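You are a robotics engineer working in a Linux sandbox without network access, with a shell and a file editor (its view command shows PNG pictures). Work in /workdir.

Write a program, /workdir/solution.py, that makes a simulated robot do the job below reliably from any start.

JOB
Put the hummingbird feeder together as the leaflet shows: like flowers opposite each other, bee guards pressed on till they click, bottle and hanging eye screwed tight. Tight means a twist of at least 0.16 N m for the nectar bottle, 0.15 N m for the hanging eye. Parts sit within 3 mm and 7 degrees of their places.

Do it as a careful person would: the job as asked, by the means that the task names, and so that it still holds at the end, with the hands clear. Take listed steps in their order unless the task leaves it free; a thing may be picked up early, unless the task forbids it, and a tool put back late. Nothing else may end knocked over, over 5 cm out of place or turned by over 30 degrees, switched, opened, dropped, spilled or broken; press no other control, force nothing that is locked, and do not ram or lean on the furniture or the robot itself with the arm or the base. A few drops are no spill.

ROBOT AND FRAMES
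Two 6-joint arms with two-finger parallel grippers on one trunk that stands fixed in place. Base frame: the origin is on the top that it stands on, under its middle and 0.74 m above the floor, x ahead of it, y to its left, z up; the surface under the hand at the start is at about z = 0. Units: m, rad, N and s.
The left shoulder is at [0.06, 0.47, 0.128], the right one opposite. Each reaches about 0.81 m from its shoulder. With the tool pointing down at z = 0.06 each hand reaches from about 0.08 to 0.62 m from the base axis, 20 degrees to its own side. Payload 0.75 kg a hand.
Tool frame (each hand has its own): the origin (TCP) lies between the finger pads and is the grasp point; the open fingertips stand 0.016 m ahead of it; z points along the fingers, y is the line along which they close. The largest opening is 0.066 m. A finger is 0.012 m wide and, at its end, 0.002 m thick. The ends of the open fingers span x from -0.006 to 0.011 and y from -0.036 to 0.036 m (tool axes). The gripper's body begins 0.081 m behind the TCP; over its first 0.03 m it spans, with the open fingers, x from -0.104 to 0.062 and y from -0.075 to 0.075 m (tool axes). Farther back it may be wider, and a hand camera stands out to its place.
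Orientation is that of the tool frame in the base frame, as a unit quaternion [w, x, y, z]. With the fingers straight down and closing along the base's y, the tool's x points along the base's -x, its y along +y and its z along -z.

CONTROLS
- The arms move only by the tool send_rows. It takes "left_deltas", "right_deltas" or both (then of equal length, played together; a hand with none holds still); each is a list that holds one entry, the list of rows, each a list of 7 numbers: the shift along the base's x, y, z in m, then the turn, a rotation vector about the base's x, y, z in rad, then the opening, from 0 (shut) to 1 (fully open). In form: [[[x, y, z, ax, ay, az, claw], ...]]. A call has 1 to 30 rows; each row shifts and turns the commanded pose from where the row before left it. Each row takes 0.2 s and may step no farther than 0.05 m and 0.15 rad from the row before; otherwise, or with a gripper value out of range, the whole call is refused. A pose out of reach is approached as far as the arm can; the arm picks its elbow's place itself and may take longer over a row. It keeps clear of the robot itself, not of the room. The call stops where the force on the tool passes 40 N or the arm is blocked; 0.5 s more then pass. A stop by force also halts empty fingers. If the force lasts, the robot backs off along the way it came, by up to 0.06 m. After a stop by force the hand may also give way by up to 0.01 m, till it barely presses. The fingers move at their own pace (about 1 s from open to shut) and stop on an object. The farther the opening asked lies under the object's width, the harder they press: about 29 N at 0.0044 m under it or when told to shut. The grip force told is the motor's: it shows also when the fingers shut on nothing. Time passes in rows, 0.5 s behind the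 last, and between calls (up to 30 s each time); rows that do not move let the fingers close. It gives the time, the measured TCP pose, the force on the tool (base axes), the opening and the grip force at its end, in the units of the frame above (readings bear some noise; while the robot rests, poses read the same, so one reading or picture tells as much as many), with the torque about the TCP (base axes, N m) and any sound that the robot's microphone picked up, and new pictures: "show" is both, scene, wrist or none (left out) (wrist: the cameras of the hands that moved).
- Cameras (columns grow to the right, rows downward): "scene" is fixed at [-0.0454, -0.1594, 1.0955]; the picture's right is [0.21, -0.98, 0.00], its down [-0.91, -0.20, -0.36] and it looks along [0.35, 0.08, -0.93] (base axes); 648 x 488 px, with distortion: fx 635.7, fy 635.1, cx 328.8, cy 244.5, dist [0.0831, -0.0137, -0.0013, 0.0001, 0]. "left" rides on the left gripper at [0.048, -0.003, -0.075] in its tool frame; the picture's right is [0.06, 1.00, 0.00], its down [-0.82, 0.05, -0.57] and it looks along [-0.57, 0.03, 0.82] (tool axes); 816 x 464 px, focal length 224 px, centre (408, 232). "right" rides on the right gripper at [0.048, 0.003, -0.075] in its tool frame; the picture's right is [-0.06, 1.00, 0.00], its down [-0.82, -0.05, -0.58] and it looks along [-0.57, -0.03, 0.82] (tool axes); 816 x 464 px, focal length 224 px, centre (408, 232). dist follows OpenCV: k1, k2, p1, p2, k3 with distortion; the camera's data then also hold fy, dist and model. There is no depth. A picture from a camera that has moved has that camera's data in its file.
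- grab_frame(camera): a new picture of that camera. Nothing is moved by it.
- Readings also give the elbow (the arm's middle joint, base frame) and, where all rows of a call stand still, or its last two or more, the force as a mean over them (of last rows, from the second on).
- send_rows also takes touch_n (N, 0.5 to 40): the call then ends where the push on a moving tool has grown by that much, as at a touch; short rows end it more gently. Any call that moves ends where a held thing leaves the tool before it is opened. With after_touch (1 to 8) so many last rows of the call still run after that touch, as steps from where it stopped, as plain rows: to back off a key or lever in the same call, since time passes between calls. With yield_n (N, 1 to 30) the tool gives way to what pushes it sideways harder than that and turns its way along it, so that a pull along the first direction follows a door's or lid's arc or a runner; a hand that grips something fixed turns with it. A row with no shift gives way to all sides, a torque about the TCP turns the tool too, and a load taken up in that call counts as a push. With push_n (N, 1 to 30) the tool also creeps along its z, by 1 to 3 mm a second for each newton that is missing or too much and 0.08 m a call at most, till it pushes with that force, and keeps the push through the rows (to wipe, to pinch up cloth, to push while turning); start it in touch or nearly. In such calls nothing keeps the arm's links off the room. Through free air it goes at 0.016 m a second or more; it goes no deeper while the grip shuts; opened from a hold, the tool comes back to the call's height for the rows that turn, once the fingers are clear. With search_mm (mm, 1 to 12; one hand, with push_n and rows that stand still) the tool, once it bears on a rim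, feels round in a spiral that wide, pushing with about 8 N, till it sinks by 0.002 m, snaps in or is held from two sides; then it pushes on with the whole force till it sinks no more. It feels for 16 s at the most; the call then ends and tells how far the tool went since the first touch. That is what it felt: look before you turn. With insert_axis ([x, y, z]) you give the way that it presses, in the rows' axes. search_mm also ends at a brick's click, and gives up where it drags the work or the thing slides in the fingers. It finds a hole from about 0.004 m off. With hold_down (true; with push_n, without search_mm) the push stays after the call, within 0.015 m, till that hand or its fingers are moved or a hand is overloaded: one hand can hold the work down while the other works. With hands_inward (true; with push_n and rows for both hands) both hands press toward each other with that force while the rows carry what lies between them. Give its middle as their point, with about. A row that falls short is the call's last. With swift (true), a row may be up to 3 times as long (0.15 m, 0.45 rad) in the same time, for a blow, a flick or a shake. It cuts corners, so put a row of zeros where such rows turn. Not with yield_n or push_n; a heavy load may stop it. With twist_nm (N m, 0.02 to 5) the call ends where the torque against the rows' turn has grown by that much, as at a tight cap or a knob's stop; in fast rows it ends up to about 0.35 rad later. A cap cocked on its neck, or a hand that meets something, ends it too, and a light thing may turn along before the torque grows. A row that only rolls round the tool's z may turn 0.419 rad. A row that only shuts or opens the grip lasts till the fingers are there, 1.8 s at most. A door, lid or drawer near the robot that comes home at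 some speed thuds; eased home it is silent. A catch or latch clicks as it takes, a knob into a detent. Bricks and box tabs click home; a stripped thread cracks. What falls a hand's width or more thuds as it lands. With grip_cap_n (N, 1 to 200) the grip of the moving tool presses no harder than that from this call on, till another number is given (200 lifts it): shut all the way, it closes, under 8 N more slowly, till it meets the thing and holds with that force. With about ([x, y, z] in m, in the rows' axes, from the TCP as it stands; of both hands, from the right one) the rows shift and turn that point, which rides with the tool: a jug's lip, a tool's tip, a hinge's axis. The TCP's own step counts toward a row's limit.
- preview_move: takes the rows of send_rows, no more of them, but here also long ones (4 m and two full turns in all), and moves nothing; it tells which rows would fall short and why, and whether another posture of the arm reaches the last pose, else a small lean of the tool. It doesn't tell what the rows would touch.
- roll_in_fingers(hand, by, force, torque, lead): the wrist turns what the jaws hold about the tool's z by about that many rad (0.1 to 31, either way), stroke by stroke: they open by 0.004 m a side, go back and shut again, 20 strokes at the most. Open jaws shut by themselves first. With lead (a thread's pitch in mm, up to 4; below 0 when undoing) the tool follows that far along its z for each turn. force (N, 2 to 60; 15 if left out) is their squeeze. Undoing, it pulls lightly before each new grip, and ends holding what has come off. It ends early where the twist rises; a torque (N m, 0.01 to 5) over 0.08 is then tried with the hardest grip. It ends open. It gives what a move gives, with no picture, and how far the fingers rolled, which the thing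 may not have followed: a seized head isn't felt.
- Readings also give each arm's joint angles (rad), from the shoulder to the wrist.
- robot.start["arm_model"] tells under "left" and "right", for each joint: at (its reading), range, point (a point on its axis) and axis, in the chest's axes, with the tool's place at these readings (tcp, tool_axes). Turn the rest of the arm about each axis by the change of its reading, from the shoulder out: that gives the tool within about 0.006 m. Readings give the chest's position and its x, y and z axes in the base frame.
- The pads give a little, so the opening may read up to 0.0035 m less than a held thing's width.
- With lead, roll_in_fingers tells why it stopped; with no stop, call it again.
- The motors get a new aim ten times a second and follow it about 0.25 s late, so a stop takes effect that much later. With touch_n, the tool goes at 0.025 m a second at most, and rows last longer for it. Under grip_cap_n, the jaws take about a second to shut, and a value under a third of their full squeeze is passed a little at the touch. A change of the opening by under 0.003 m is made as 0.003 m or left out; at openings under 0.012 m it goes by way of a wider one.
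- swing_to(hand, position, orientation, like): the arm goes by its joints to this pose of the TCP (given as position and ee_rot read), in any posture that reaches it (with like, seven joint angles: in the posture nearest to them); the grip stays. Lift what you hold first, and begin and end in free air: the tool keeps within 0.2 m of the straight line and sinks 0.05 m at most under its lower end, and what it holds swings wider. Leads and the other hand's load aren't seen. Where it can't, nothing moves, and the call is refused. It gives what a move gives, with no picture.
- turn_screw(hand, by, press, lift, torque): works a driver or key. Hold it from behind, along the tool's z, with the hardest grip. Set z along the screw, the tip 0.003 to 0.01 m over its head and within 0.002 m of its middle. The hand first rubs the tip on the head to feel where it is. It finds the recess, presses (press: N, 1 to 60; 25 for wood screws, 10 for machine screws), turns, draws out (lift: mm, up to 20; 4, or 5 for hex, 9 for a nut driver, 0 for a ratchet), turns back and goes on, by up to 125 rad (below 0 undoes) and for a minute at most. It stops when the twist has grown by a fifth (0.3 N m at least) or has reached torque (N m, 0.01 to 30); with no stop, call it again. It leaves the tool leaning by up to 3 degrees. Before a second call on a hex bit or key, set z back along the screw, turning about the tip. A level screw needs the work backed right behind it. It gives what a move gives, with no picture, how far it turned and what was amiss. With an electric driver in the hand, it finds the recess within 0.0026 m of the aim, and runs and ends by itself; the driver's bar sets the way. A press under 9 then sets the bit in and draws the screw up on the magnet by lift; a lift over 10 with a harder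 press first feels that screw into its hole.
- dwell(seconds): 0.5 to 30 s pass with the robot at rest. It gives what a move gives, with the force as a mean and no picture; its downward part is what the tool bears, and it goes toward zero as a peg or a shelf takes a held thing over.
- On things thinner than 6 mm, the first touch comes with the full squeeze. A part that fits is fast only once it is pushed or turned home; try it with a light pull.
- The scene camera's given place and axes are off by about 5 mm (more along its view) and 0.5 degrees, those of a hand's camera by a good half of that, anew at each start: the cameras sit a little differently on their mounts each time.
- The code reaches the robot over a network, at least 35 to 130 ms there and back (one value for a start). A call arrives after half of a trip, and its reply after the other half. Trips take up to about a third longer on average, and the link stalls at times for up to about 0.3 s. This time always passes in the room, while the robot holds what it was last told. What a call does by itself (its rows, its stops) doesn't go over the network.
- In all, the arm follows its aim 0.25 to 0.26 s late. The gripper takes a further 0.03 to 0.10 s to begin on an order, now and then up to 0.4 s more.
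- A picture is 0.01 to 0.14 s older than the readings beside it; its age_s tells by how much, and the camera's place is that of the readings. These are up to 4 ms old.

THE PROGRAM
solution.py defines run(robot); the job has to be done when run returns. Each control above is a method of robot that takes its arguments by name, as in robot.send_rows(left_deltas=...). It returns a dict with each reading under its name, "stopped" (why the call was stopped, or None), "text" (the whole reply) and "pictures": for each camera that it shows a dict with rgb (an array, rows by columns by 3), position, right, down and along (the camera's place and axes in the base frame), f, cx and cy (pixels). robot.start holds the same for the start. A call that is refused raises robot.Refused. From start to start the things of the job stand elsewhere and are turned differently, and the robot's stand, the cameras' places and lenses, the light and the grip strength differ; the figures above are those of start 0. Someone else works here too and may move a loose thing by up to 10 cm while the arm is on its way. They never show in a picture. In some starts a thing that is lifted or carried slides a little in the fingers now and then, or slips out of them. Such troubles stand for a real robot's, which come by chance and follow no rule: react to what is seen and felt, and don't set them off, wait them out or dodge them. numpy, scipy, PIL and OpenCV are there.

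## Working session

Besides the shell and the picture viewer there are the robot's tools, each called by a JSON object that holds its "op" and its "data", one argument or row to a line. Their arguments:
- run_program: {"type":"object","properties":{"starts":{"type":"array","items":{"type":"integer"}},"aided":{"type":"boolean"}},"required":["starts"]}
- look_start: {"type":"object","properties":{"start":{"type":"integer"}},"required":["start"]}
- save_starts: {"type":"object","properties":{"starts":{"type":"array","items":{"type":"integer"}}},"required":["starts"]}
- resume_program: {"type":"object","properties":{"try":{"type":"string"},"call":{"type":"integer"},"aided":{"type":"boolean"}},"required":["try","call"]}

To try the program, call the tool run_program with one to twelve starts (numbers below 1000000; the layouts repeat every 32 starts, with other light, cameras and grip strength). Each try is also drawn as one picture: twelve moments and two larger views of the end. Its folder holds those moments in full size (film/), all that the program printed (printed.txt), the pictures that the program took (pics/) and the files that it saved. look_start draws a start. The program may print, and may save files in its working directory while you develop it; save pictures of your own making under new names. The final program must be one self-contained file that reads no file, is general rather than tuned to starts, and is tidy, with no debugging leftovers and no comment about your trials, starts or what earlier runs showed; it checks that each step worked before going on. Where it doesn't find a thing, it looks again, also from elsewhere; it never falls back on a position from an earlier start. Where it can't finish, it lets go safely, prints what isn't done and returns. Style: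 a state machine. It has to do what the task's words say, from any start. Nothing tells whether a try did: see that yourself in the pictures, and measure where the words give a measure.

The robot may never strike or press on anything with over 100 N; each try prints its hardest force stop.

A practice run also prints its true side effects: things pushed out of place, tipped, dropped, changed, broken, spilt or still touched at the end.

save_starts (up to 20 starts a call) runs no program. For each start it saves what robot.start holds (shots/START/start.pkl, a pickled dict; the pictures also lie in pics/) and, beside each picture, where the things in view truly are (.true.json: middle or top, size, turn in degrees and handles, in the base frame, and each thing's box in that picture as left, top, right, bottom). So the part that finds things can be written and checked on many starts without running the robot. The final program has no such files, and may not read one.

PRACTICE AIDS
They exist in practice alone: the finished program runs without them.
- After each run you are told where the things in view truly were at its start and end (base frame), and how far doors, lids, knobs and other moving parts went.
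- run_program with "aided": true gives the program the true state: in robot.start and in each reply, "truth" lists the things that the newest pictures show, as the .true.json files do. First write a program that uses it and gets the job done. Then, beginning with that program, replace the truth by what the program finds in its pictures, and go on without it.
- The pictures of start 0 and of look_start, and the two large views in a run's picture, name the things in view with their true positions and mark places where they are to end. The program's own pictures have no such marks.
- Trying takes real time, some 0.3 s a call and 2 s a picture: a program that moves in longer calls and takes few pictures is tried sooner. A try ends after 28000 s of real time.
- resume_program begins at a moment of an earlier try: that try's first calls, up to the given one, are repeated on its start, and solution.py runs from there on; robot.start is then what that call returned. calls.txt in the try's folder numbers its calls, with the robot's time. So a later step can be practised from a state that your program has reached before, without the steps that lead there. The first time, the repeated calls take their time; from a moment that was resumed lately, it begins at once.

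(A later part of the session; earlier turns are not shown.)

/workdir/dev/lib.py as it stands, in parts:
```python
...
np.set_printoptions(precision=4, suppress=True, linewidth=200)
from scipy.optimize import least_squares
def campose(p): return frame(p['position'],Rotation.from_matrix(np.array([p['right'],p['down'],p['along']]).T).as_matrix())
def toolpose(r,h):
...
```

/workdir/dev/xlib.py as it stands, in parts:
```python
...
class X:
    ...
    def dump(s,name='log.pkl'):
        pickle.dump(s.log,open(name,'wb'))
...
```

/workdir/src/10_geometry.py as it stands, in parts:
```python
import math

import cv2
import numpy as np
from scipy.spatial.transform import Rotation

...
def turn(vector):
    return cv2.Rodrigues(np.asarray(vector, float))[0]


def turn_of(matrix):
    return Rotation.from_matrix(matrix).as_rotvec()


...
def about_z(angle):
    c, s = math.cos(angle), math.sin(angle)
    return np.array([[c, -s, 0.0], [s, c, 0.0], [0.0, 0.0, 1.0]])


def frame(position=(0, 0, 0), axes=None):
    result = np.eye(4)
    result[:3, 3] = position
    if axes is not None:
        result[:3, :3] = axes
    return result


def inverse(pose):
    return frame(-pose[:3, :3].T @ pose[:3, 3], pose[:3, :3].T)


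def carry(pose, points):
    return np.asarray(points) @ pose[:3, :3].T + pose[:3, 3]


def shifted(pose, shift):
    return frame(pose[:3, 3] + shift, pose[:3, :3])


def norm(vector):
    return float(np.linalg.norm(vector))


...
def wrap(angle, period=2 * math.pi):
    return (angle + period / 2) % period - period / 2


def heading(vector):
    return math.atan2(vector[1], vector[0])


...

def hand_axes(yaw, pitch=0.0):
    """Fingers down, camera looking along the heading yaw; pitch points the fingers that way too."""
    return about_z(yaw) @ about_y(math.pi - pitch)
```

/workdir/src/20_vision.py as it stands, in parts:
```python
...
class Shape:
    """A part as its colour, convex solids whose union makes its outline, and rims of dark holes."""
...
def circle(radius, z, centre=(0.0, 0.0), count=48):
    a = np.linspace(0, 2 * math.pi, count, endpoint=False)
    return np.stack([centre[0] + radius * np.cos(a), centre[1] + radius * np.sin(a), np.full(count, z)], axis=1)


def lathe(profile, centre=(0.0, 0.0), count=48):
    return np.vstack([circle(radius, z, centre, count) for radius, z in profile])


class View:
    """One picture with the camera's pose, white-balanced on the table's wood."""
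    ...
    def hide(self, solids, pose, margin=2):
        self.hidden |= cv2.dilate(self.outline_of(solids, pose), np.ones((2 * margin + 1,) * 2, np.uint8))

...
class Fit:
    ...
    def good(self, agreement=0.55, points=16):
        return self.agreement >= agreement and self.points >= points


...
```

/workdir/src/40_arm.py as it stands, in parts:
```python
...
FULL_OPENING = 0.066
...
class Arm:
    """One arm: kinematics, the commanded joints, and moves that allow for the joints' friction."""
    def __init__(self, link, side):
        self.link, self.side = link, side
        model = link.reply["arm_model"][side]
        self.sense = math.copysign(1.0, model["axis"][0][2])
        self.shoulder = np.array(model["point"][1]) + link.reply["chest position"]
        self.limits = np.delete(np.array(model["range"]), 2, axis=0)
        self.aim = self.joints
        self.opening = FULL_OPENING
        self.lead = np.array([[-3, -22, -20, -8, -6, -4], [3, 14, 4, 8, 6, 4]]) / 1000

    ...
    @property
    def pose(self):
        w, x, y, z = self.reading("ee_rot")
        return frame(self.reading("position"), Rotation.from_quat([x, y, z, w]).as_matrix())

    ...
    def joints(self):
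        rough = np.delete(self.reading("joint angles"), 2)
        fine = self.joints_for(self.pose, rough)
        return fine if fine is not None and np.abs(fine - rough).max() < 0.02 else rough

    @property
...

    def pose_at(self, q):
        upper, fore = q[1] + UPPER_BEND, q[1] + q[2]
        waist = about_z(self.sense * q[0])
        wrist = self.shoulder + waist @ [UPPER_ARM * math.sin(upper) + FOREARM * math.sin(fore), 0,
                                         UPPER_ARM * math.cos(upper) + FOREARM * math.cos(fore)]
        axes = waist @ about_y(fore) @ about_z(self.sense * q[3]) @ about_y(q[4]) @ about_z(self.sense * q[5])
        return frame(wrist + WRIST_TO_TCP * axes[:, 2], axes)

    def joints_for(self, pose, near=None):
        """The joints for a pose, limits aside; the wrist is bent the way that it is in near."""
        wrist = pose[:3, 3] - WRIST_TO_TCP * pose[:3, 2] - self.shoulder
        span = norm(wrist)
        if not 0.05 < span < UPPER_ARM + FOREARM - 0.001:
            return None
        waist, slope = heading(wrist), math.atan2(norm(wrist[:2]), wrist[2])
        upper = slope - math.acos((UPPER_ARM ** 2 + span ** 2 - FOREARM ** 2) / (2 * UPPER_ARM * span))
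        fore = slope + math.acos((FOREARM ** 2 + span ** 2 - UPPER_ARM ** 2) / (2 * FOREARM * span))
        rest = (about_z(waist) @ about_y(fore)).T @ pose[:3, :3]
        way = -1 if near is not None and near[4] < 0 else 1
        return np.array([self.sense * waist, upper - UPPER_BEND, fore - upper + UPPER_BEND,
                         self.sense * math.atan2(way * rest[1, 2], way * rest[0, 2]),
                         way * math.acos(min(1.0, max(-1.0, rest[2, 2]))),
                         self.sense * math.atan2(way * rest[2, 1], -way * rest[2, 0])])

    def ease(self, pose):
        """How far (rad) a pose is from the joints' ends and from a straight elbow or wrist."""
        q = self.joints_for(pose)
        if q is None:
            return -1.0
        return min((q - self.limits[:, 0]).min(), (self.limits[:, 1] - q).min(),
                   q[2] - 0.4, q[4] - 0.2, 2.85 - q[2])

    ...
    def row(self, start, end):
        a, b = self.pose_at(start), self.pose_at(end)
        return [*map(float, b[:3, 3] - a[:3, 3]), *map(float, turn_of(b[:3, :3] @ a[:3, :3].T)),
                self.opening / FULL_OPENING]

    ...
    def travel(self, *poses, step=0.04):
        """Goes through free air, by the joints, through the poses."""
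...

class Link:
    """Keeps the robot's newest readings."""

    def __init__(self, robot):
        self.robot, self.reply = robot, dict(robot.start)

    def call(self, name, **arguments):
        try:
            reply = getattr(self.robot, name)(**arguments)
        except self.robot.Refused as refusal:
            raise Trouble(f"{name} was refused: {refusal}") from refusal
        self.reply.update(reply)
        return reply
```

View /workdir/tmp/a.png

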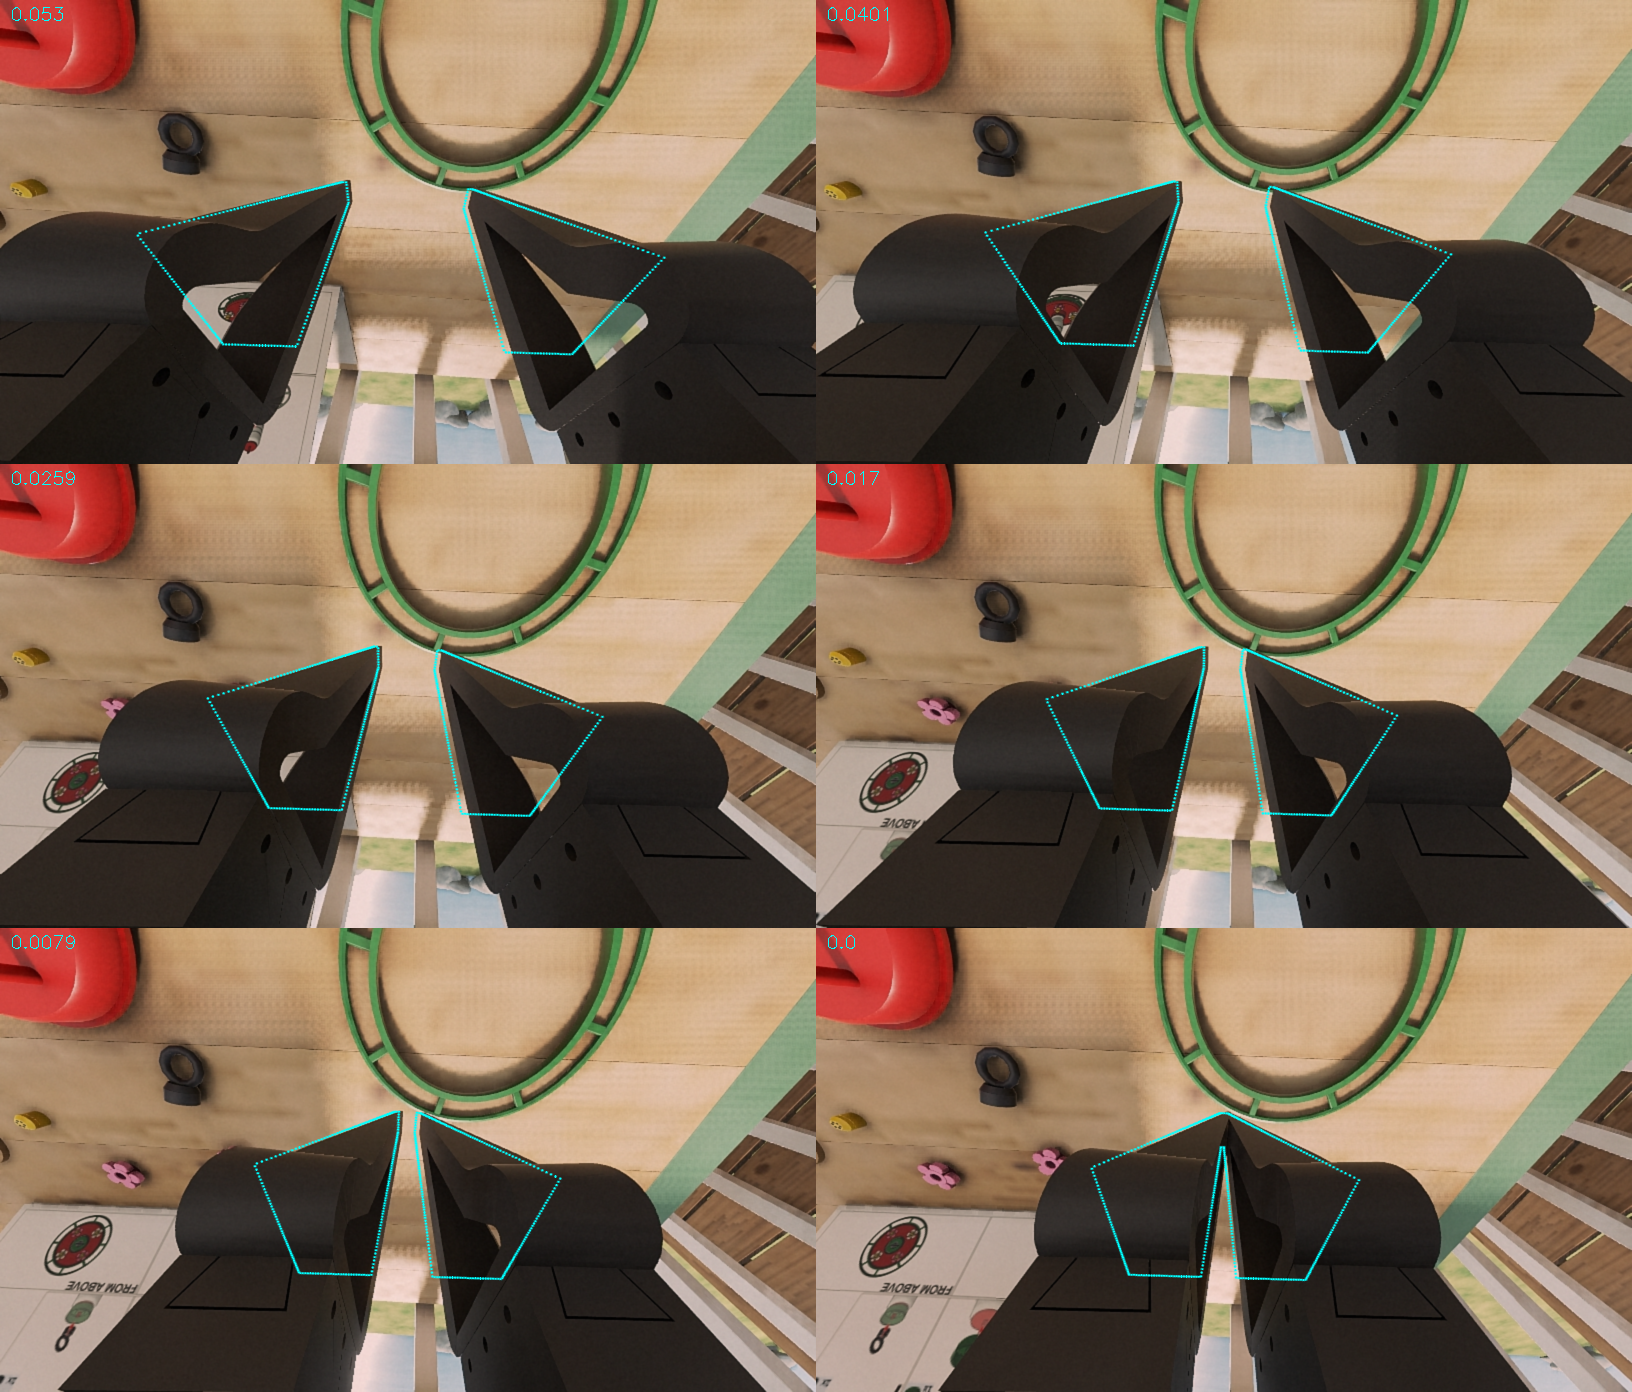

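```bash
cd /workdir; cat > src/30_parts.py <<'EOF'


# -------------------------------------------------------------------- parts

MM = 0.001
SPOUTS = [np.array([0.052 * math.cos(a), 0.052 * math.sin(a), 0.0]) for a in np.radians([45, 135, 225, 315])]
SPOUT_TOP, COLLAR_TOP = 0.055, 0.047


def turned(*profile, centre=(0.0, 0.0), count=48):
    """A round solid from (radius, height) pairs in millimetres."""
    return lathe(np.array(profile) * MM, centre, count)


BASE = Shape("red",
             [turned((76, 6), (76, 11), count=72), turned((72, 11), (72, 28.5), (68.4, 34), count=72),
              turned((23.5, 34), (23.5, 47))] + [turned((4, 34), (4, 54), (3, 55), centre=s, count=16) for s in SPOUTS],
             [circle(0.019, COLLAR_TOP)] + [circle(0.0016, SPOUT_TOP, s, 12) for s in SPOUTS])


def mirrored(points, opening):
    return [(np.array(points) * MM + [0, opening / 2, 0]) * [1, side, 1] for side in (-1, 1)]


def fingers(opening):
    return mirrored([[8.4, -0.1, 15.2], [-1.5, -0.1, 15.2], [8.4, 1.6, 15.2],
                     [19.1, 27, -40], [-21.4, 5.4, -40], [-21.4, 27, -40]], opening)


def finger_roots(opening):
    return mirrored([[27, 17, -40], [27, 300, -40], [-24, 4, -40], [-30, 4, -55], [-200, 4, -60], [-200, 300, -60]], opening)
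EOF
python3 - <<'EOF'
import re
s=open('/workdir/src/40_arm.py').read()
s=s.replace('''        self.aim = self.joints
        self.opening = FULL_OPENING
''','''        self.zero = np.zeros(6)
        picture = link.reply["pictures"][side]
        axes = Rotation.from_matrix(np.array([picture["right"], picture["down"], picture["along"]]).T).as_matrix()
        self.seat = inverse(self.read_pose) @ frame(picture["position"], axes)
        self.aim = self.joints
        self.opening = FULL_OPENING
''')
s=s.replace('''    def pose(self):
        w, x, y, z''','''    def read_pose(self):
        w, x, y, z''')
s=s.replace('''        fine = self.joints_for(self.pose, rough)
        return fine if fine is not None and np.abs(fine - rough).max() < 0.02 else rough
''','''        fine = self.backward(self.read_pose, rough)
        return fine if fine is not None and np.abs(fine - rough).max() < 0.02 else rough

    @property
    def pose(self):
        return self.pose_at(self.joints)
''')
s=s.replace('''    def pose_at(self, q):
        upper''','''    def pose_at(self, q):
        return self.forward(q + self.zero)

    def joints_for(self, pose):
        q = self.backward(pose)
        return None if q is None else q - self.zero

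    def forward(self, q):
        upper''')
s=s.replace('def joints_for(self, pose, near=None):','def backward(self, pose, near=None):')
s=s.replace('a, b = self.pose_at(start), self.pose_at(end)','a, b = self.forward(start), self.forward(end)')
s=s.replace('''

class Link:''','''
    def look(self):
        view = View(self.link.call("grab_frame", camera=self.side)["pictures"][self.side], self.pose @ self.seat)
        view.hide(fingers(self.width) + finger_roots(self.width), self.pose, 3)
        return view


class Link:''')
open('/workdir/src/40_arm.py','w').write(s)
EOF
cat > src/50_calibration.py <<'EOF'


# -------------------------------------------------------------- calibration

class Calibration:
    """Finds an arm's joint zeros and its camera's seat from pictures of the base and of the fingers."""

    DOUBT = np.array([0.04] * 6 + [0.003] * 3 + [0.006] * 3)

    def __init__(self, arm):
        self.arm, self.seat = arm, arm.seat
        self.sightings, self.pictures, self.tips = [], [], None
        self.errors = np.zeros(12)

    def add(self, view, found):
        weight = np.linalg.cholesky(np.linalg.inv(found.spread + np.diag([0.0003 ** 2] * 3 + [0.003 ** 2] * 3))).T
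        self.sightings.append((self.arm.joints, inverse(view.camera) @ found.pose, weight))
        self.pictures.append(view.rgb)
        self.last_view = view

    def measure_fingers(self):
        """The fingers stay put in all pictures while the table behind them changes."""
        view = copy.copy(self.last_view)
        view.rgb, view.camera = np.mean(self.pictures, axis=0), self.seat
        view.hidden = np.zeros_like(view.hidden)
        view.hide(finger_roots(self.arm.width), np.eye(4), 8)
        found = fit(view, Shape("dark", fingers(self.arm.width)), np.eye(4), [0.003] * 3 + [1e-5] * 3, (14, 10, 6, 4, 2, 2))
        if found.good(0.5):
            self.tips = -found.pose[:3, 3], np.linalg.cholesky(np.linalg.inv(found.spread[:3, :3] + np.eye(3) * 0.0005 ** 2)).T

    def seat_with(self, errors):
        return frame(self.seat[:3, 3] + errors[6:9], turn(errors[9:12]) @ self.seat[:3, :3])

    def seen_at(self, errors, sighting):
        return self.arm.forward(sighting[0] + errors[:6]) @ self.seat_with(errors) @ sighting[1]

    def attempt(self, groups):
        """The best errors if the base stood still during each group of sightings, their misfit, and its last place."""
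        def misses(x):
            result = [x[:12] / self.DOUBT]
            if self.tips:
                result.append(self.tips[1] @ (x[6:9] + np.cross(x[9:12], [0, 0, 0.008] - self.seat[:3, 3]) - self.tips[0]))
            for group, place in zip(groups, x[12:].reshape(-1, 3)):
                for sighting in group:
                    off = inverse(on_table(*place)) @ self.seen_at(x, sighting)
                    result.append(sighting[2] @ np.r_[off[:3, 3], wrap_spin(off[:3, :3], 4)])
            return np.concatenate(result)

        firsts = [self.seen_at(self.errors, group[0]) for group in groups]
        start = np.concatenate([self.errors] + [[*pose[:2, 3], heading(pose[:3, 0])] for pose in firsts])
        best = least_squares(misses, start, x_scale=np.r_[self.DOUBT, [0.01] * 3 * len(groups)], loss="soft_l1", f_scale=3)
        return best.x[:12], 2 * best.cost / len(best.fun), on_table(*best.x[-3:])

    def solve(self):
        """Updates the arm; gives the misfit (about 1 if all agrees) and where the base stands."""
        seen = self.sightings
        best = self.attempt([seen])
        if best[1] > 3 and len(seen) > 1:
            best = min([best] + [self.attempt([seen[:k], seen[k:]]) for k in range(1, len(seen))], key=lambda a: a[1])
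        self.errors = best[0]
        self.arm.zero, self.arm.seat = self.errors[:6], self.seat_with(self.errors)
        return best[1:]
EOF
python3 - <<'EOF'
s=open('/workdir/src/10_geometry.py').read()
s=s.replace('import math\n','import copy\nimport math\n').replace('from scipy.spatial','from scipy.optimize import least_squares\nfrom scipy.spatial')
s=s.replace('''def hand_axes''','''def on_table(x, y, yaw=0.0):
    return frame([x, y, 0.0], about_z(yaw))


def wrap_spin(axes, fold):
    """The turn of these axes, as a vector, for a thing that looks the same fold times a turn."""
    spin = heading(axes[:, 0])
    return turn_of(axes @ about_z(wrap(spin, 2 * math.pi / fold) - spin))


def hand_axes''')
open('/workdir/src/10_geometry.py','w').write(s)
EOF
cat > dev/aid.py <<'EOF'

import pickle
np.set_printoptions(precision=4, suppress=True, linewidth=200)
LOG=open('log.txt','w')
def log(*a): print(*a,file=LOG); LOG.flush()
def truth(link,n): return [o for o in link.reply['truth'] if o['name']==n]
def park(a): return frame([0.25,-a.sense*0.42,0.25],hand_axes(0))
def up(a,h=0.03):
    P=shifted(a.pose,[0,0,h]); return P if a.ease(P)>0 else a.pose
def clear_of_room(P,low=0.1):
    pts=carry(P,[[x,y,z] for x in (-.11,.065) for y in(-.08,.08) for z in (-.08,-.13)]+[[0,0,-.22],[0,0,.016]])
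    return pts[:,0].max()<0.53 and np.linalg.norm(pts[:,:2]-[-.02,0],axis=1).min()>0.09 and pts[:,2].min()>low
def calibrate(link,a,B):
    c=Calibration(a); rng=np.random.default_rng(1); C=[]; b=B[:3,3]; az=heading(b-a.shoulder)
    while len(C)<60:
        yaw=az+rng.uniform(-2.8,2.8); R=turn([*rng.uniform(-.6,.6,2),0])@hand_axes(yaw)
        P=frame(b+[0,0,0.04]-R[:,2]*rng.uniform(0.09,0.13)+about_z(yaw)@[rng.uniform(0.02,0.05),0,0],R)
        if a.ease(P)>.1 and clear_of_room(P,.1): C.append(P)
    Q=np.array([a.joints_for(P) for P in C])*[1,2,2,1.5,1.5,.5]; sel=[int(np.argmin(abs(Q[:,5])))]
    while len(sel)<8: sel.append(int(np.argmax(np.min(np.linalg.norm(Q[:,None]-Q[sel],axis=2),axis=1))))
    sel.sort(key=lambda i:Q[i,5])
    a.travel(frame(b*0.6+a.shoulder*[.4,.4,0]+[0,0,.2],hand_axes(az)))
    for i in sel:
        a.travel(up(a),C[i]); v=a.look(); f=fit(v,BASE,B,[.02,.02,.02,.05,.05,.05],(25,16,10,6,4,3,2))
        if f.good():
            c.add(v,f); m,B=c.solve()
        log(round(f.agreement,2),round(m,2),B[:2,3])
    log('before fingers',(c.errors*1000).round(1)); c.measure_fingers(); m,B=c.solve(); log(a.side,c.tips and c.tips[0]*1000,m,(c.errors*1000).round(1),B[:2,3])
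    a.travel(up(a),park(a)); return B
def begin(robot,sides=('left','right')):
    link=Link(robot); A={s:Arm(link,s) for s in ('left','right')}
    for a in A.values(): a.travel(up(a),park(a))
    o=[o for o in robot.start['truth'] if o['name']=='feeder base'][0]; B=on_table(*o['centre'][:2],math.radians(o['yaw']))
    for s in sides: calibrate(link,A[s],B)
    return link,A
EOF
cat > dev/e5.py <<'EOF'

def run(robot):
    link,A=begin(robot); rec=[]; rng=np.random.default_rng(2)
    pickle.dump({s:(a.zero,a.seat) for s,a in A.items()},open('cal.pkl','wb'))
    T=robot.start['truth']
    def visit(a,name,n,dist,low):
        O=[o for o in T if o['name']==name]
        if not O: log('no',name); return
        o=min(O,key=lambda o:abs(norm(np.array(o['centre'])-a.shoulder)-.38)); c=np.array(o['centre']); az=heading(c-a.shoulder); k=0
        for t in range(3000):
            yaw=az+rng.uniform(-2.5,2.5); R=hand_axes(yaw,[0,-.3,.5,.8,.2,.9][k%6]+rng.uniform(-.1,.1))
            P=frame(c-R[:,2]*dist*rng.uniform(.9,1.3)+R[:,0]*rng.uniform(.005,.025),R)
            if t%300==299: k+=1
            if a.ease(P)<.1 or not clear_of_room(P,low) or a.ease(frame([*P[:2,3],.15],R))<.03: continue
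            a.travel(frame([*a.pose[:2,3],max(.15,a.pose[2,3])],a.pose[:3,:3]),frame([*P[:2,3],max(.15,P[2,3])],R),P)
            v=a.look(); rec.append(dict(name=name,o=o,rgb=link.reply['pictures'][a.side]['rgb'],cam=v.camera,pose=a.pose,w=a.width,truth=link.reply['truth'])); k+=1
            if k>=n: break
        pickle.dump(rec,open('rec.pkl','wb'))
    a=A['left']; visit(a,'perch ring',6,.11,.06); visit(a,'hanging eye',6,.055,.03); a.travel(up(a,.1),park(a))
    a=A['right']
    for nm,d,low in (('white flower',.05,.02),('pink flower',.05,.02),('bee guard',.045,.02),('ant moat',.06,.025),('bottle holder',.07,.03),('nectar bottle',.11,.07)):
        try: visit(a,nm,6,d,low)
        except Trouble as e: log(nm,e)
EOF
cat > dev/build.sh <<'EOF'
#!/bin/bash
cd /workdir; cat src/[0-5]*.py dev/aid.py dev/$1.py > solution.py; python3 -c "import ast;ast.parse(open('solution.py').read())"
EOF
chmod +x dev/build.sh; dev/build.sh e5
python3 - <<'EOF'
import json
for st in range(32):
    t=json.load(open(f'/workdir/shots/{st}/pics/000_scene.true.json'))['things']
    print(st,' '.join(f"{o['name'].split()[-1][:4]}({o['centre'][0]:.2f},{o['centre'][1]:.2f}"+(f",{o['yaw']:.0f})" if o['name'] in('nectar bottle','hanging eye') else ')') for o in t if o['name'] in ('feeder base','nectar bottle','hanging eye','ant moat','perch ring','bottle holder')),len(t))
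EOF
```

```text
0 base(0.30,-0.02) ring(0.30,0.34) moat(0.53,-0.40) bott(0.19,-0.30,150) eye(0.36,0.10,-105) hold(0.43,-0.19) 15
1 base(0.32,0.00) ring(0.28,0.31) moat(0.39,-0.33) bott(0.15,-0.34,155) eye(0.35,-0.11,-90) hold(0.43,-0.19) 15
2 base(0.27,0.05) ring(0.33,0.27) moat(0.14,-0.34) bott(0.35,-0.19,135) eye(0.40,0.04,-154) hold(0.39,-0.14) 14
3 base(0.26,-0.04) ring(0.12,0.20) moat(0.42,-0.42) bott(0.37,-0.29,-78) eye(0.34,0.16,52) hold(0.37,-0.29) 14
4 base(0.23,-0.00) ring(0.24,0.30) moat(0.36,-0.30) bott(0.10,-0.21,86) eye(0.29,-0.20,-51) hold(0.43,-0.19) 14
5 base(0.31,0.07) ring(0.36,0.31) moat(0.39,-0.38) bott(0.28,-0.10,-180) eye(0.45,0.05,139) hold(0.43,-0.14) 15
6 base(0.24,-0.05) ring(0.37,0.29) moat(0.44,-0.43) bott(0.28,-0.23,-30) eye(0.41,0.08,36) hold(0.43,-0.24) 14
7 base(0.19,-0.02) ring(0.19,0.28) moat(0.42,-0.46) bott(0.04,-0.22,-170) eye(0.41,0.10,9) hold(0.39,-0.24) 13
8 base(0.33,-0.01) ring(0.40,0.25) moat(0.28,-0.39) bott(0.50,-0.26,-152) eye(0.45,-0.08,-51) hold(0.43,-0.19) 14
9 base(0.21,-0.02) ring(0.31,0.24) moat(0.44,-0.29) bott(0.43,-0.12,-31) eye(0.35,0.05,171) hold(0.43,-0.19) 14
10 base(0.33,0.03) ring(0.29,0.30) moat(0.57,-0.28) bott(0.18,0.01,-90) eye(0.47,0.34,161) hold(0.43,-0.19) 15
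11 base(0.20,-0.03) ring(0.22,0.22) moat(0.35,-0.33) bott(0.27,-0.28,-86) eye(0.35,-0.10,-153) hold(0.39,-0.24) 15
12 base(0.23,0.01) ring(0.35,0.33) moat(0.09,-0.33) bott(0.32,-0.26,-21) eye(0.44,0.10,-25) hold(0.43,-0.19) 15
13 base(0.26,-0.03) ring(0.27,0.29) moat(0.41,-0.06) bott(0.44,-0.39,128) eye(0.40,0.10,-172) hold(0.39,-0.19) 15
14 base(0.33,0.07) ring(0.33,0.31) moat(0.51,-0.30) bott(0.38,-0.47,76) eye(0.45,-0.04,159) hold(0.43,-0.19) 15
15 base(0.30,0.10) ring(0.30,0.34) moat(0.46,-0.02) bott(0.32,-0.42,-12) eye(0.47,0.08,114) hold(0.43,-0.14) 15
16 base(0.25,0.00) ring(0.28,0.31) moat(0.33,-0.17) bott(0.34,-0.24,-165) eye(0.45,0.01,-18) hold(0.42,-0.20) 14
17 base(0.17,0.04) ring(0.28,0.36) moat(0.13,-0.17) bott(0.47,-0.34,-67) eye(0.41,0.02,-4) hold(0.43,-0.19) 15
18 base(0.29,0.02) ring(0.24,0.34) moat(0.46,-0.24) bott(0.11,-0.17,147) eye(0.17,-0.10,-1) hold(0.39,-0.14) 15
19 base(0.18,-0.02) ring(0.28,0.26) moat(0.39,0.06) bott(0.34,-0.23,-69) eye(0.45,-0.09,-104) hold(0.43,-0.19) 15
20 base(0.23,0.06) ring(0.29,0.33) moat(0.58,-0.29) bott(0.31,-0.21,-124) eye(0.40,0.13,23) hold(0.43,-0.14) 15
21 base(0.32,-0.05) ring(0.30,0.20) moat(0.22,-0.31) bott(0.33,-0.33,-112) eye(0.33,-0.16,8) hold(0.44,-0.24) 15
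22 base(0.32,0.02) ring(0.28,0.28) moat(0.41,-0.45) bott(0.35,-0.19,112) eye(0.19,0.10,-86) hold(0.43,-0.19) 15
23 base(0.22,0.07) ring(0.33,0.35) moat(0.34,-0.30) bott(0.38,-0.41,18) eye(0.36,-0.01,-82) hold(0.43,-0.14) 15
24 base(0.21,0.04) ring(0.31,0.42) moat(0.59,-0.29) bott(0.43,-0.03,22) eye(0.44,0.12,68) hold(0.43,-0.14) 15
25 base(0.17,-0.16) ring(0.35,0.34) moat(0.14,-0.34) bott(0.47,-0.35,-102) eye(0.35,0.02,48) hold(0.43,-0.19) 15
26 base(0.29,0.02) ring(0.30,0.28) moat(0.54,-0.29) bott(0.28,-0.17,6) eye(0.47,-0.00,-13) hold(0.43,-0.19) 15
27 base(0.21,-0.08) ring(0.24,0.30) moat(0.47,-0.28) bott(0.46,-0.09,64) eye(0.44,0.06,-71) hold(0.43,-0.19) 14
28 base(0.28,-0.04) ring(0.29,0.30) moat(0.35,-0.45) bott(0.51,-0.41,-137) eye(0.43,0.03,-33) hold(0.39,-0.24) 14
29 base(0.34,-0.01) ring(0.39,0.30) moat(0.11,-0.07) bott(0.25,-0.42,-171) eye(0.33,0.13,49) hold(0.43,-0.19) 15
30 base(0.20,0.07) ring(0.38,0.37) moat(0.28,-0.20) bott(0.47,-0.07,66) eye(0.16,-0.11,131) hold(0.43,-0.19) 15
31 base(0.38,0.02) ring(0.27,0.35) moat(0.39,-0.42) bott(0.33,-0.18,20) eye(0.41,0.14,75) hold(0.43,-0.19) 15
```

{"op": "run_program", "data": {
  "starts": [1,15],
  "aided": true
}}

```text
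start 1: the program crashed; ended at 125 s after 59 calls; force stops 0; side effects: none; picture: runs/008_start1/film.png
truly, at the start (base frame, m): feeder base middle [0.32, 0.0, 0.028], turned -90.0 degrees; perch ring middle [0.279, 0.307, 0.006], turned 16.0 degrees; white flower middle [0.189, 0.063, 0.006], turned -92.0 degrees; pink flower middle [0.434, -0.003, 0.006], turned -87.0 degrees; white flower middle [0.289, -0.239, 0.006], turned -82.0 degrees; pink flower middle [0.462, -0.368, 0.006], turned 122.0 degrees; ant moat middle [0.391, -0.326, 0.009], turned 92.0 degrees; bee guard middle [0.463, -0.283, 0.007], turned 41.0 degrees; bee guard middle [0.425, -0.055, 0.007], turned -99.0 degrees; bee guard middle [0.164, -0.135, 0.007], turned -56.0 degrees; bee guard middle [0.177, -0.055, 0.007], turned -160.0 degrees; nectar bottle middle [0.155, -0.335, 0.029], turned 155.0 degrees; hanging eye middle [0.346, -0.113, 0.008], turned -90.0 degrees; leaflet middle [0.625, -0.019, 0.133], turned -90.0 degrees; bottle holder middle [0.435, -0.19, 0.009], turned -90.0 degrees
truly, at the end (base frame, m): feeder base middle [0.32, 0.0, 0.028], turned -90.0 degrees; perch ring middle [0.279, 0.307, 0.006], turned 16.0 degrees; white flower middle [0.189, 0.063, 0.006], turned -92.0 degrees; pink flower middle [0.434, -0.003, 0.006], turned -87.0 degrees; white flower middle [0.289, -0.239, 0.006], turned -82.0 degrees; pink flower middle [0.462, -0.368, 0.006], turned 122.0 degrees; ant moat middle [0.391, -0.326, 0.009], turned 92.0 degrees; bee guard middle [0.463, -0.283, 0.007], turned 41.0 degrees; bee guard middle [0.425, -0.055, 0.007], turned -99.0 degrees; bee guard middle [0.164, -0.135, 0.007], turned -56.0 degrees; bee guard middle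 [0.177, -0.055, 0.007], turned -160.0 degrees; nectar bottle middle [0.155, -0.335, 0.029], turned 155.0 degrees; hanging eye middle [0.346, -0.113, 0.008], turned -90.0 degrees; bottle holder middle [0.435, -0.19, 0.009], turned -90.0 degrees; leaflet middle [0.625, -0.019, 0.133], turned -90.0 degrees
Traceback (most recent call last):
  File "solution.py", line 611, in run
    a=A['left']; visit(a,'perch ring',6,.11,.06); visit(a,'hanging eye',6,.055,.03); a.travel(up(a,.1),park(a))
                                                  ~~~~~^^^^^^^^^^^^^^^^^^^^^^^^^^^^
  File "solution.py", line 607, in visit
    a.travel(frame([*a.pose[:2,3],max(.15,a.pose[2,3])],a.pose[:3,:3]),frame([*P[:2,3],max(.15,P[2,3])],R),P)
    ~~~~~~~~^^^^^^^^^^^^^^^^^^^^^^^^^^^^^^^^^^^^^^^^^^^^^^^^^^^^^^^^^^^^^^^^^^^^^^^^^^^^^^^^^^^^^^^^^^^^^^^^^
  File "solution.py", line 452, in travel
    goals = [self.solve(pose) for pose in poses]
             ~~~~~~~~~~^^^^^^
  File "solution.py", line 406, in solve
    raise Trouble(f"the {self.side} arm cannot reach {pose[:3, 3].round(3)}")
<run_path>.Trouble: the left arm cannot reach [ 0.338 -0.073  0.15 ]

start 15: the program crashed; ended at 14 s after 6 calls; force stops 0; side effects: none; picture: runs/008_start15/film.png
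truly, at the start (base frame, m): feeder base middle [0.299, 0.103, 0.028], turned 7.0 degrees; perch ring middle [0.303, 0.342, 0.006], turned -75.0 degrees; white flower middle [0.296, -0.023, 0.006], turned -50.0 degrees; pink flower middle [0.068, -0.09, 0.006], turned -163.0 degrees; white flower middle [0.318, -0.295, 0.006], turned 169.0 degrees; pink flower middle [0.208, -0.165, 0.006], turned 135.0 degrees; ant moat middle [0.458, -0.022, 0.009], turned 178.0 degrees; bee guard middle [0.241, -0.086, 0.007], turned 99.0 degrees; bee guard middle [0.238, -0.023, 0.007], turned -129.0 degrees; bee guard middle [0.321, -0.214, 0.007], turned 165.0 degrees; bee guard middle [0.151, -0.25, 0.007], turned -30.0 degrees; nectar bottle middle [0.318, -0.422, 0.029], turned -12.0 degrees; hanging eye middle [0.473, 0.083, 0.008], turned 114.0 degrees; bottle holder middle [0.435, -0.14, 0.009], turned -90.0 degrees; leaflet middle [0.625, 0.064, 0.133], turned -93.0 degrees
truly, at the end (base frame, m): feeder base middle [0.299, 0.103, 0.028], turned 7.0 degrees; perch ring middle [0.303, 0.342, 0.006], turned -75.0 degrees; white flower middle [0.296, -0.023, 0.006], turned -50.0 degrees; pink flower middle [0.068, -0.09, 0.006], turned -163.0 degrees; white flower middle [0.318, -0.295, 0.006], turned 169.0 degrees; pink flower middle [0.208, -0.165, 0.006], turned 135.0 degrees; ant moat middle [0.458, -0.022, 0.009], turned 178.0 degrees; bee guard middle [0.241, -0.086, 0.007], turned 99.0 degrees; bee guard middle [0.238, -0.023, 0.007], turned -129.0 degrees; bee guard middle [0.321, -0.214, 0.007], turned 165.0 degrees; bee guard middle [0.151, -0.25, 0.007], turned -30.0 degrees; nectar bottle middle [0.318, -0.422, 0.029], turned -12.0 degrees; leaflet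 middle [0.625, 0.064, 0.133], turned -93.0 degrees; bottle holder middle [0.435, -0.14, 0.009], turned -90.0 degrees
Traceback (most recent call last):
  File "solution.py", line 595, in run
    link,A=begin(robot); rec=[]; rng=np.random.default_rng(2)
           ~~~~~^^^^^^^
  File "solution.py", line 591, in begin
    for s in sides: calibrate(link,A[s],B)
                    ~~~~~~~~~^^^^^^^^^^^^^
  File "solution.py", line 581, in calibrate
    a.travel(up(a),C[i]); v=a.look(); f=fit(v,BASE,B,[.02,.02,.02,.05,.05,.05],(25,16,10,6,4,3,2))
    ~~~~~~~~^^^^^^^^^^^^
  File "solution.py", line 460, in travel
    raise Trouble(f"the {self.side} arm was stopped on its way: {stopped}")
<run_path>.Trouble: the left arm was stopped on its way: out of reach
```

```bash
cd /workdir; ls runs/008_start15 runs/008_start1; cat runs/008_start15/calls.txt | cut -c1-600; cat runs/008_start1/log.txt; cat runs/008_start15/log.txt
```

```text
runs/008_start1:
cal.pkl
calls.txt
film
film.png
log.txt
pics
printed.txt
rec.pkl
solution.py

runs/008_start15:
calls.txt
film
film.png
log.txt
pics
printed.txt
solution.py
1 2.8 s send_rows
2 5.4 s send_rows
3 7.6 s send_rows
4 12.4 s send_rows
5 12.5 s grab_frame
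6 13.6 s send_rows
0.88 0.07 [0.3311 0.0049]
0.98 0.4 [0.3212 0.0028]
0.94 0.62 [0.3227 0.0013]
0.97 0.62 [0.3226 0.0023]
0.88 0.82 [0.3226 0.0026]
0.97 1.07 [0.3228 0.0022]
0.88 1.06 [0.3226 0.0022]
0.79 1.0 [0.3225 0.0023]
before fingers [ -0.   -2.5  10.1 -17.3 -14.5 -50.9  -2.1   1.1   2.3  -0.1   9.8   0.9]
left [-0.775   1.2471  2.1361] 0.982575869748512 [  0.   -2.    9.6 -17.3 -14.1 -50.6  -2.    1.2   2.1   0.    9.    0.8] [0.3225 0.0023]
0.96 0.23 [ 0.3271 -0.0095]
0.94 0.88 [ 0.3326 -0.0152]
0.96 1.14 [ 0.3318 -0.0108]
0.95 1.39 [ 0.3312 -0.0104]
0.85 1.53 [ 0.3311 -0.0091]
0.94 1.51 [ 0.3314 -0.0089]
0.9 1.53 [ 0.3311 -0.009 ]
0.93 1.47 [ 0.3308 -0.0095]
before fingers [  0.    7.2  -5.2 -74.4  10.7  -9.3  -4.5   1.5   6.9  -3.1   9.4  -0.5]
right [-3.8468  2.0363  6.8552] 1.415654215295117 [  0.    7.6  -5.5 -74.5  11.2  -9.6  -4.6   1.6   6.8  -2.6   9.5  -0.7] [ 0.3308 -0.0096]
0.9 0.08 [0.2884 0.0985]
```

View /workdir/runs/008_start15/film.png

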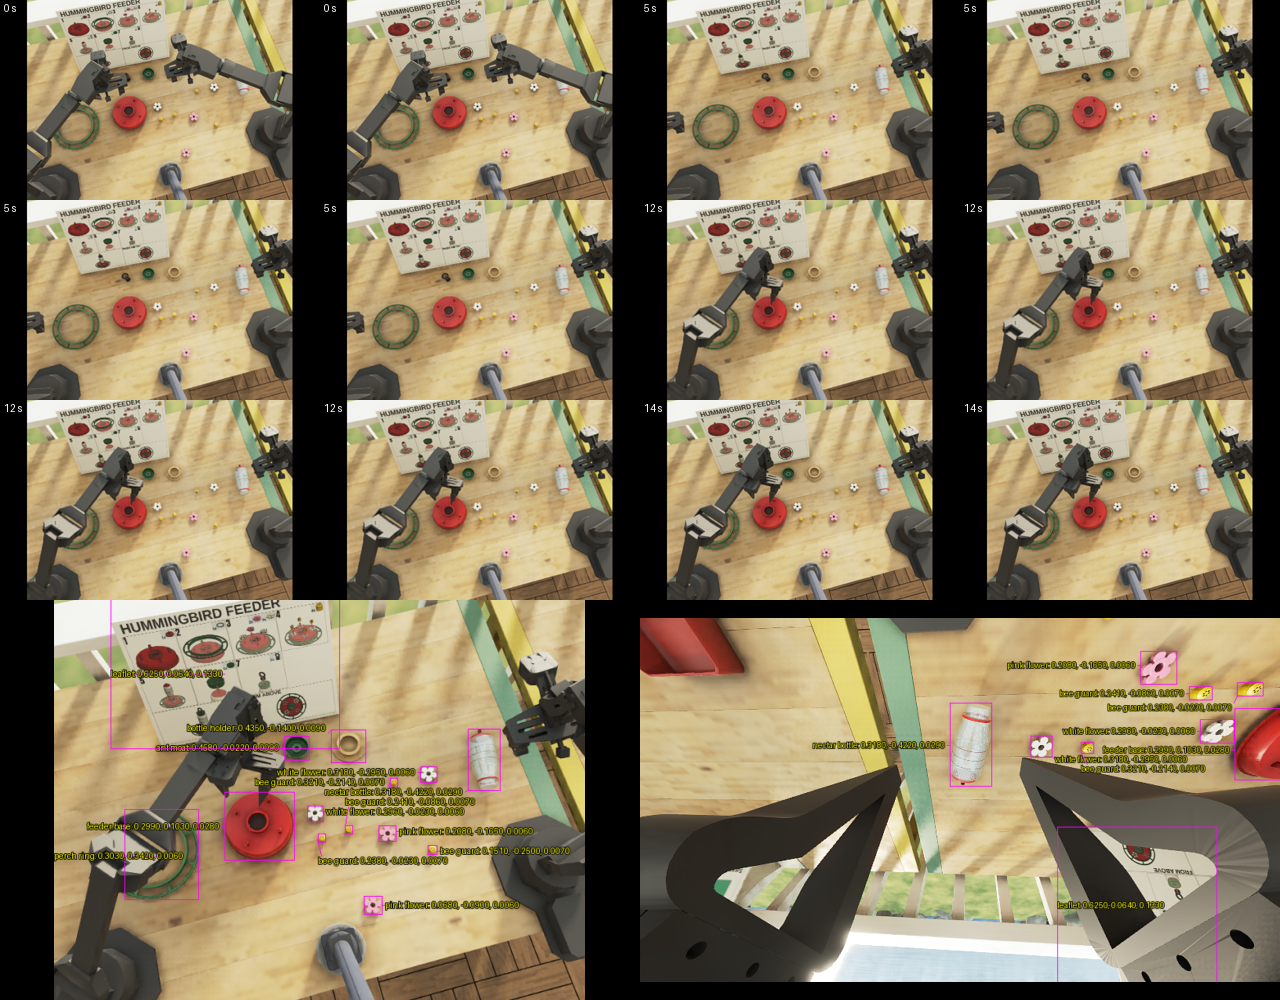

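```bash
cd /workdir; cat >> dev/aid.py <<'EOF'
TXT=open('texts.txt','w'); _call=Link.call; NCALL=[0]
def call(self,name,**k):
    r=_call(self,name,**k); NCALL[0]+=1
    print(f'#{NCALL[0]}',name,{a:(b if 'deltas' not in a else len(b[0])) for a,b in k.items()},r['text'][:1500] if name!='grab_frame' else '',file=TXT); TXT.flush(); return r
Link.call=call
_send=Arm.send
def send(self,aims,**o):
    s=_send(self,aims,**o)
    if s and not o: log('STOP',NCALL[0],s,np.array(aims))
    return s
Arm.send=send
EOF
cat > dev/e6.py <<'EOF'

def run(robot):
    link,A=begin(robot)
EOF
dev/build.sh e6
```

```text
(no output)
```

{"op": "run_program", "data": {
  "starts": [15],
  "aided": true
}}

```text
start 15: the program crashed; ended at 14 s after 6 calls; force stops 0; side effects: none; picture: runs/009_start15/film.png
truly, at the start (base frame, m): feeder base middle [0.299, 0.103, 0.028], turned 7.0 degrees; perch ring middle [0.303, 0.342, 0.006], turned -75.0 degrees; white flower middle [0.296, -0.023, 0.006], turned -50.0 degrees; pink flower middle [0.068, -0.09, 0.006], turned -163.0 degrees; white flower middle [0.318, -0.295, 0.006], turned 169.0 degrees; pink flower middle [0.208, -0.165, 0.006], turned 135.0 degrees; ant moat middle [0.458, -0.022, 0.009], turned 178.0 degrees; bee guard middle [0.241, -0.086, 0.007], turned 99.0 degrees; bee guard middle [0.238, -0.023, 0.007], turned -129.0 degrees; bee guard middle [0.321, -0.214, 0.007], turned 165.0 degrees; bee guard middle [0.151, -0.25, 0.007], turned -30.0 degrees; nectar bottle middle [0.318, -0.422, 0.029], turned -12.0 degrees; hanging eye middle [0.473, 0.083, 0.008], turned 114.0 degrees; bottle holder middle [0.435, -0.14, 0.009], turned -90.0 degrees; leaflet middle [0.625, 0.064, 0.133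], turned -93.0 degrees
truly, at the end (base frame, m): feeder base middle [0.299, 0.103, 0.028], turned 7.0 degrees; perch ring middle [0.303, 0.342, 0.006], turned -75.0 degrees; white flower middle [0.296, -0.023, 0.006], turned -50.0 degrees; pink flower middle [0.068, -0.09, 0.006], turned -163.0 degrees; white flower middle [0.318, -0.295, 0.006], turned 169.0 degrees; pink flower middle [0.208, -0.165, 0.006], turned 135.0 degrees; ant moat middle [0.458, -0.022, 0.009], turned 178.0 degrees; bee guard middle [0.241, -0.086, 0.007], turned 99.0 degrees; bee guard middle [0.238, -0.023, 0.007], turned -129.0 degrees; bee guard middle [0.321, -0.214, 0.007], turned 165.0 degrees; bee guard middle [0.151, -0.25, 0.007], turned -30.0 degrees; nectar bottle middle [0.318, -0.422, 0.029], turned -12.0 degrees; leaflet middle [0.625, 0.064, 0.133], turned -93.0 degrees; bottle holder middle [0.435, -0.14, 0.009], turned -90.0 degrees
Traceback (most recent call last):
  File "solution.py", line 606, in run
    link,A=begin(robot)
           ~~~~~^^^^^^^
  File "solution.py", line 591, in begin
    for s in sides: calibrate(link,A[s],B)
                    ~~~~~~~~~^^^^^^^^^^^^^
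  File "solution.py", line 581, in calibrate
    a.travel(up(a),C[i]); v=a.look(); f=fit(v,BASE,B,[.02,.02,.02,.05,.05,.05],(25,16,10,6,4,3,2))
    ~~~~~~~~^^^^^^^^^^^^
  File "solution.py", line 460, in travel
    raise Trouble(f"the {self.side} arm was stopped on its way: {stopped}")
<run_path>.Trouble: the left arm was stopped on its way: out of reach
```

```bash
cd /workdir; d=$(ls -d runs/* | tail -1); cat $d/log.txt; tail -n 45 $d/texts.txt
```

```text
0.9 0.08 [0.2883 0.0988]
STOP 6 out of reach [[ 0.8609  0.7177  0.8018  0.2704  2.1164 -2.7089]
 [ 0.8641  0.7313  0.7293  0.2768  2.1883 -2.6822]
 [ 0.8962  0.653   0.8469  0.2265  2.069  -2.5885]
 [ 0.9284  0.5746  0.9645  0.1762  1.9498 -2.4948]
 [ 0.9606  0.4963  1.0821  0.1259  1.8305 -2.401 ]
 [ 0.9927  0.418   1.1997  0.0756  1.7113 -2.3073]
 [ 1.0249  0.3397  1.3174  0.0253  1.5921 -2.2136]
 [ 1.0571  0.2614  1.435  -0.025   1.4728 -2.1199]
 [ 1.0893  0.1831  1.5526 -0.0753  1.3536 -2.0261]
 [ 1.1214  0.1047  1.6702 -0.1256  1.2343 -1.9324]
 [ 1.1536  0.0264  1.7878 -0.1759  1.1151 -1.8387]]
left joints allow a turn about the tool's z of: [2.967, -2.967]
chest position: [-0.0001, 0.0001, 0.1283]
chest axes: [[1.0, 0.0, 0.0], [0.0, 1.0, 0.0], [0.0, 0.0, 1.0]]
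#4 send_rows {'left_deltas': 21} t: 12.4
left_position: [0.3154, 0.1033, 0.1464]
left_ee_rot: [-0.052, 0.929, -0.243, -0.275]
left_wrist_force: [-17.6, 19.8, -6.7]
left_ft_torque: [-0.17, -0.34, 0.15]
left_gripper_width: 0.066
left_grip_force: 0.0
left_joint angles: [0.864, 0.721, 0.0, 0.846, 0.255, 2.087, -2.721]
left_elbow: [0.2181, 0.285, 0.314]
right_position: [0.2497, -0.4195, 0.2539]
right_ee_rot: [-0.004, 0.0, 1.0, 0.006]
right_wrist_force: [5.2, 2.1, 2.8]
right_ft_torque: [-0.14, 0.2, -0.05]
right_gripper_width: 0.066
right_grip_force: 0.1
right_joint angles: [0.246, -0.531, 0.0, 1.979, 0.014, 1.698, 0.248]
right_elbow: [-0.038, -0.4951, 0.417]
left joints allow a turn about the tool's z of: [0.175, -5.76]
chest position: [-0.0001, 0.0001, 0.1283]
chest axes: [[1.0, 0.0, 0.0], [0.0, 1.0, 0.0], [0.0, 0.0, 1.0]]
#5 grab_frame {'camera': 'left'} 
#6 send_rows {'left_deltas': 11} t: 13.6
left_position: [0.3148, 0.1046, 0.17]
left_ee_rot: [-0.06, 0.927, -0.241, -0.281]
left_wrist_force: [-17.1, 20.7, -8.2]
left_ft_torque: [-0.27, -0.29, 0.07]
left_gripper_width: 0.066
left_grip_force: 0.1
left_joint angles: [0.866, 0.738, 0.0, 0.744, 0.267, 2.189, -2.69]
left_elbow: [0.219, 0.2829, 0.31]
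left hand out of reach, approached as far as the arm can: row 2 (row 2: joint 5 at its end (1 is at the shoulder); short by 0.009 m and 0.017 rad)
right_position: [0.2497, -0.4195, 0.2538]
right_ee_rot: [-0.004, 0.0, 1.0, 0.006]
right_wrist_force: [4.9, 2.2, 1.8]
right_ft_torque: [-0.17, 0.2, -0.04]
right_gripper_width: 0.066
right_grip_force: 0.1
right_joint angles: [0.246, -0.532, 0.0, 1.979, 0.014, 1.698, 0.248]
right_elbow: [-0.038, -0.4951, 0.417]
left joints allow a turn about the tool's z of: [0.349, -5.585]
chest position: [-0.0001, 0.0001, 0.1283]
chest axes: [[1.0, 0.0, 0.0], [0.0, 1.0, 0.0], [0.0, 0.0, 1.0]]
```

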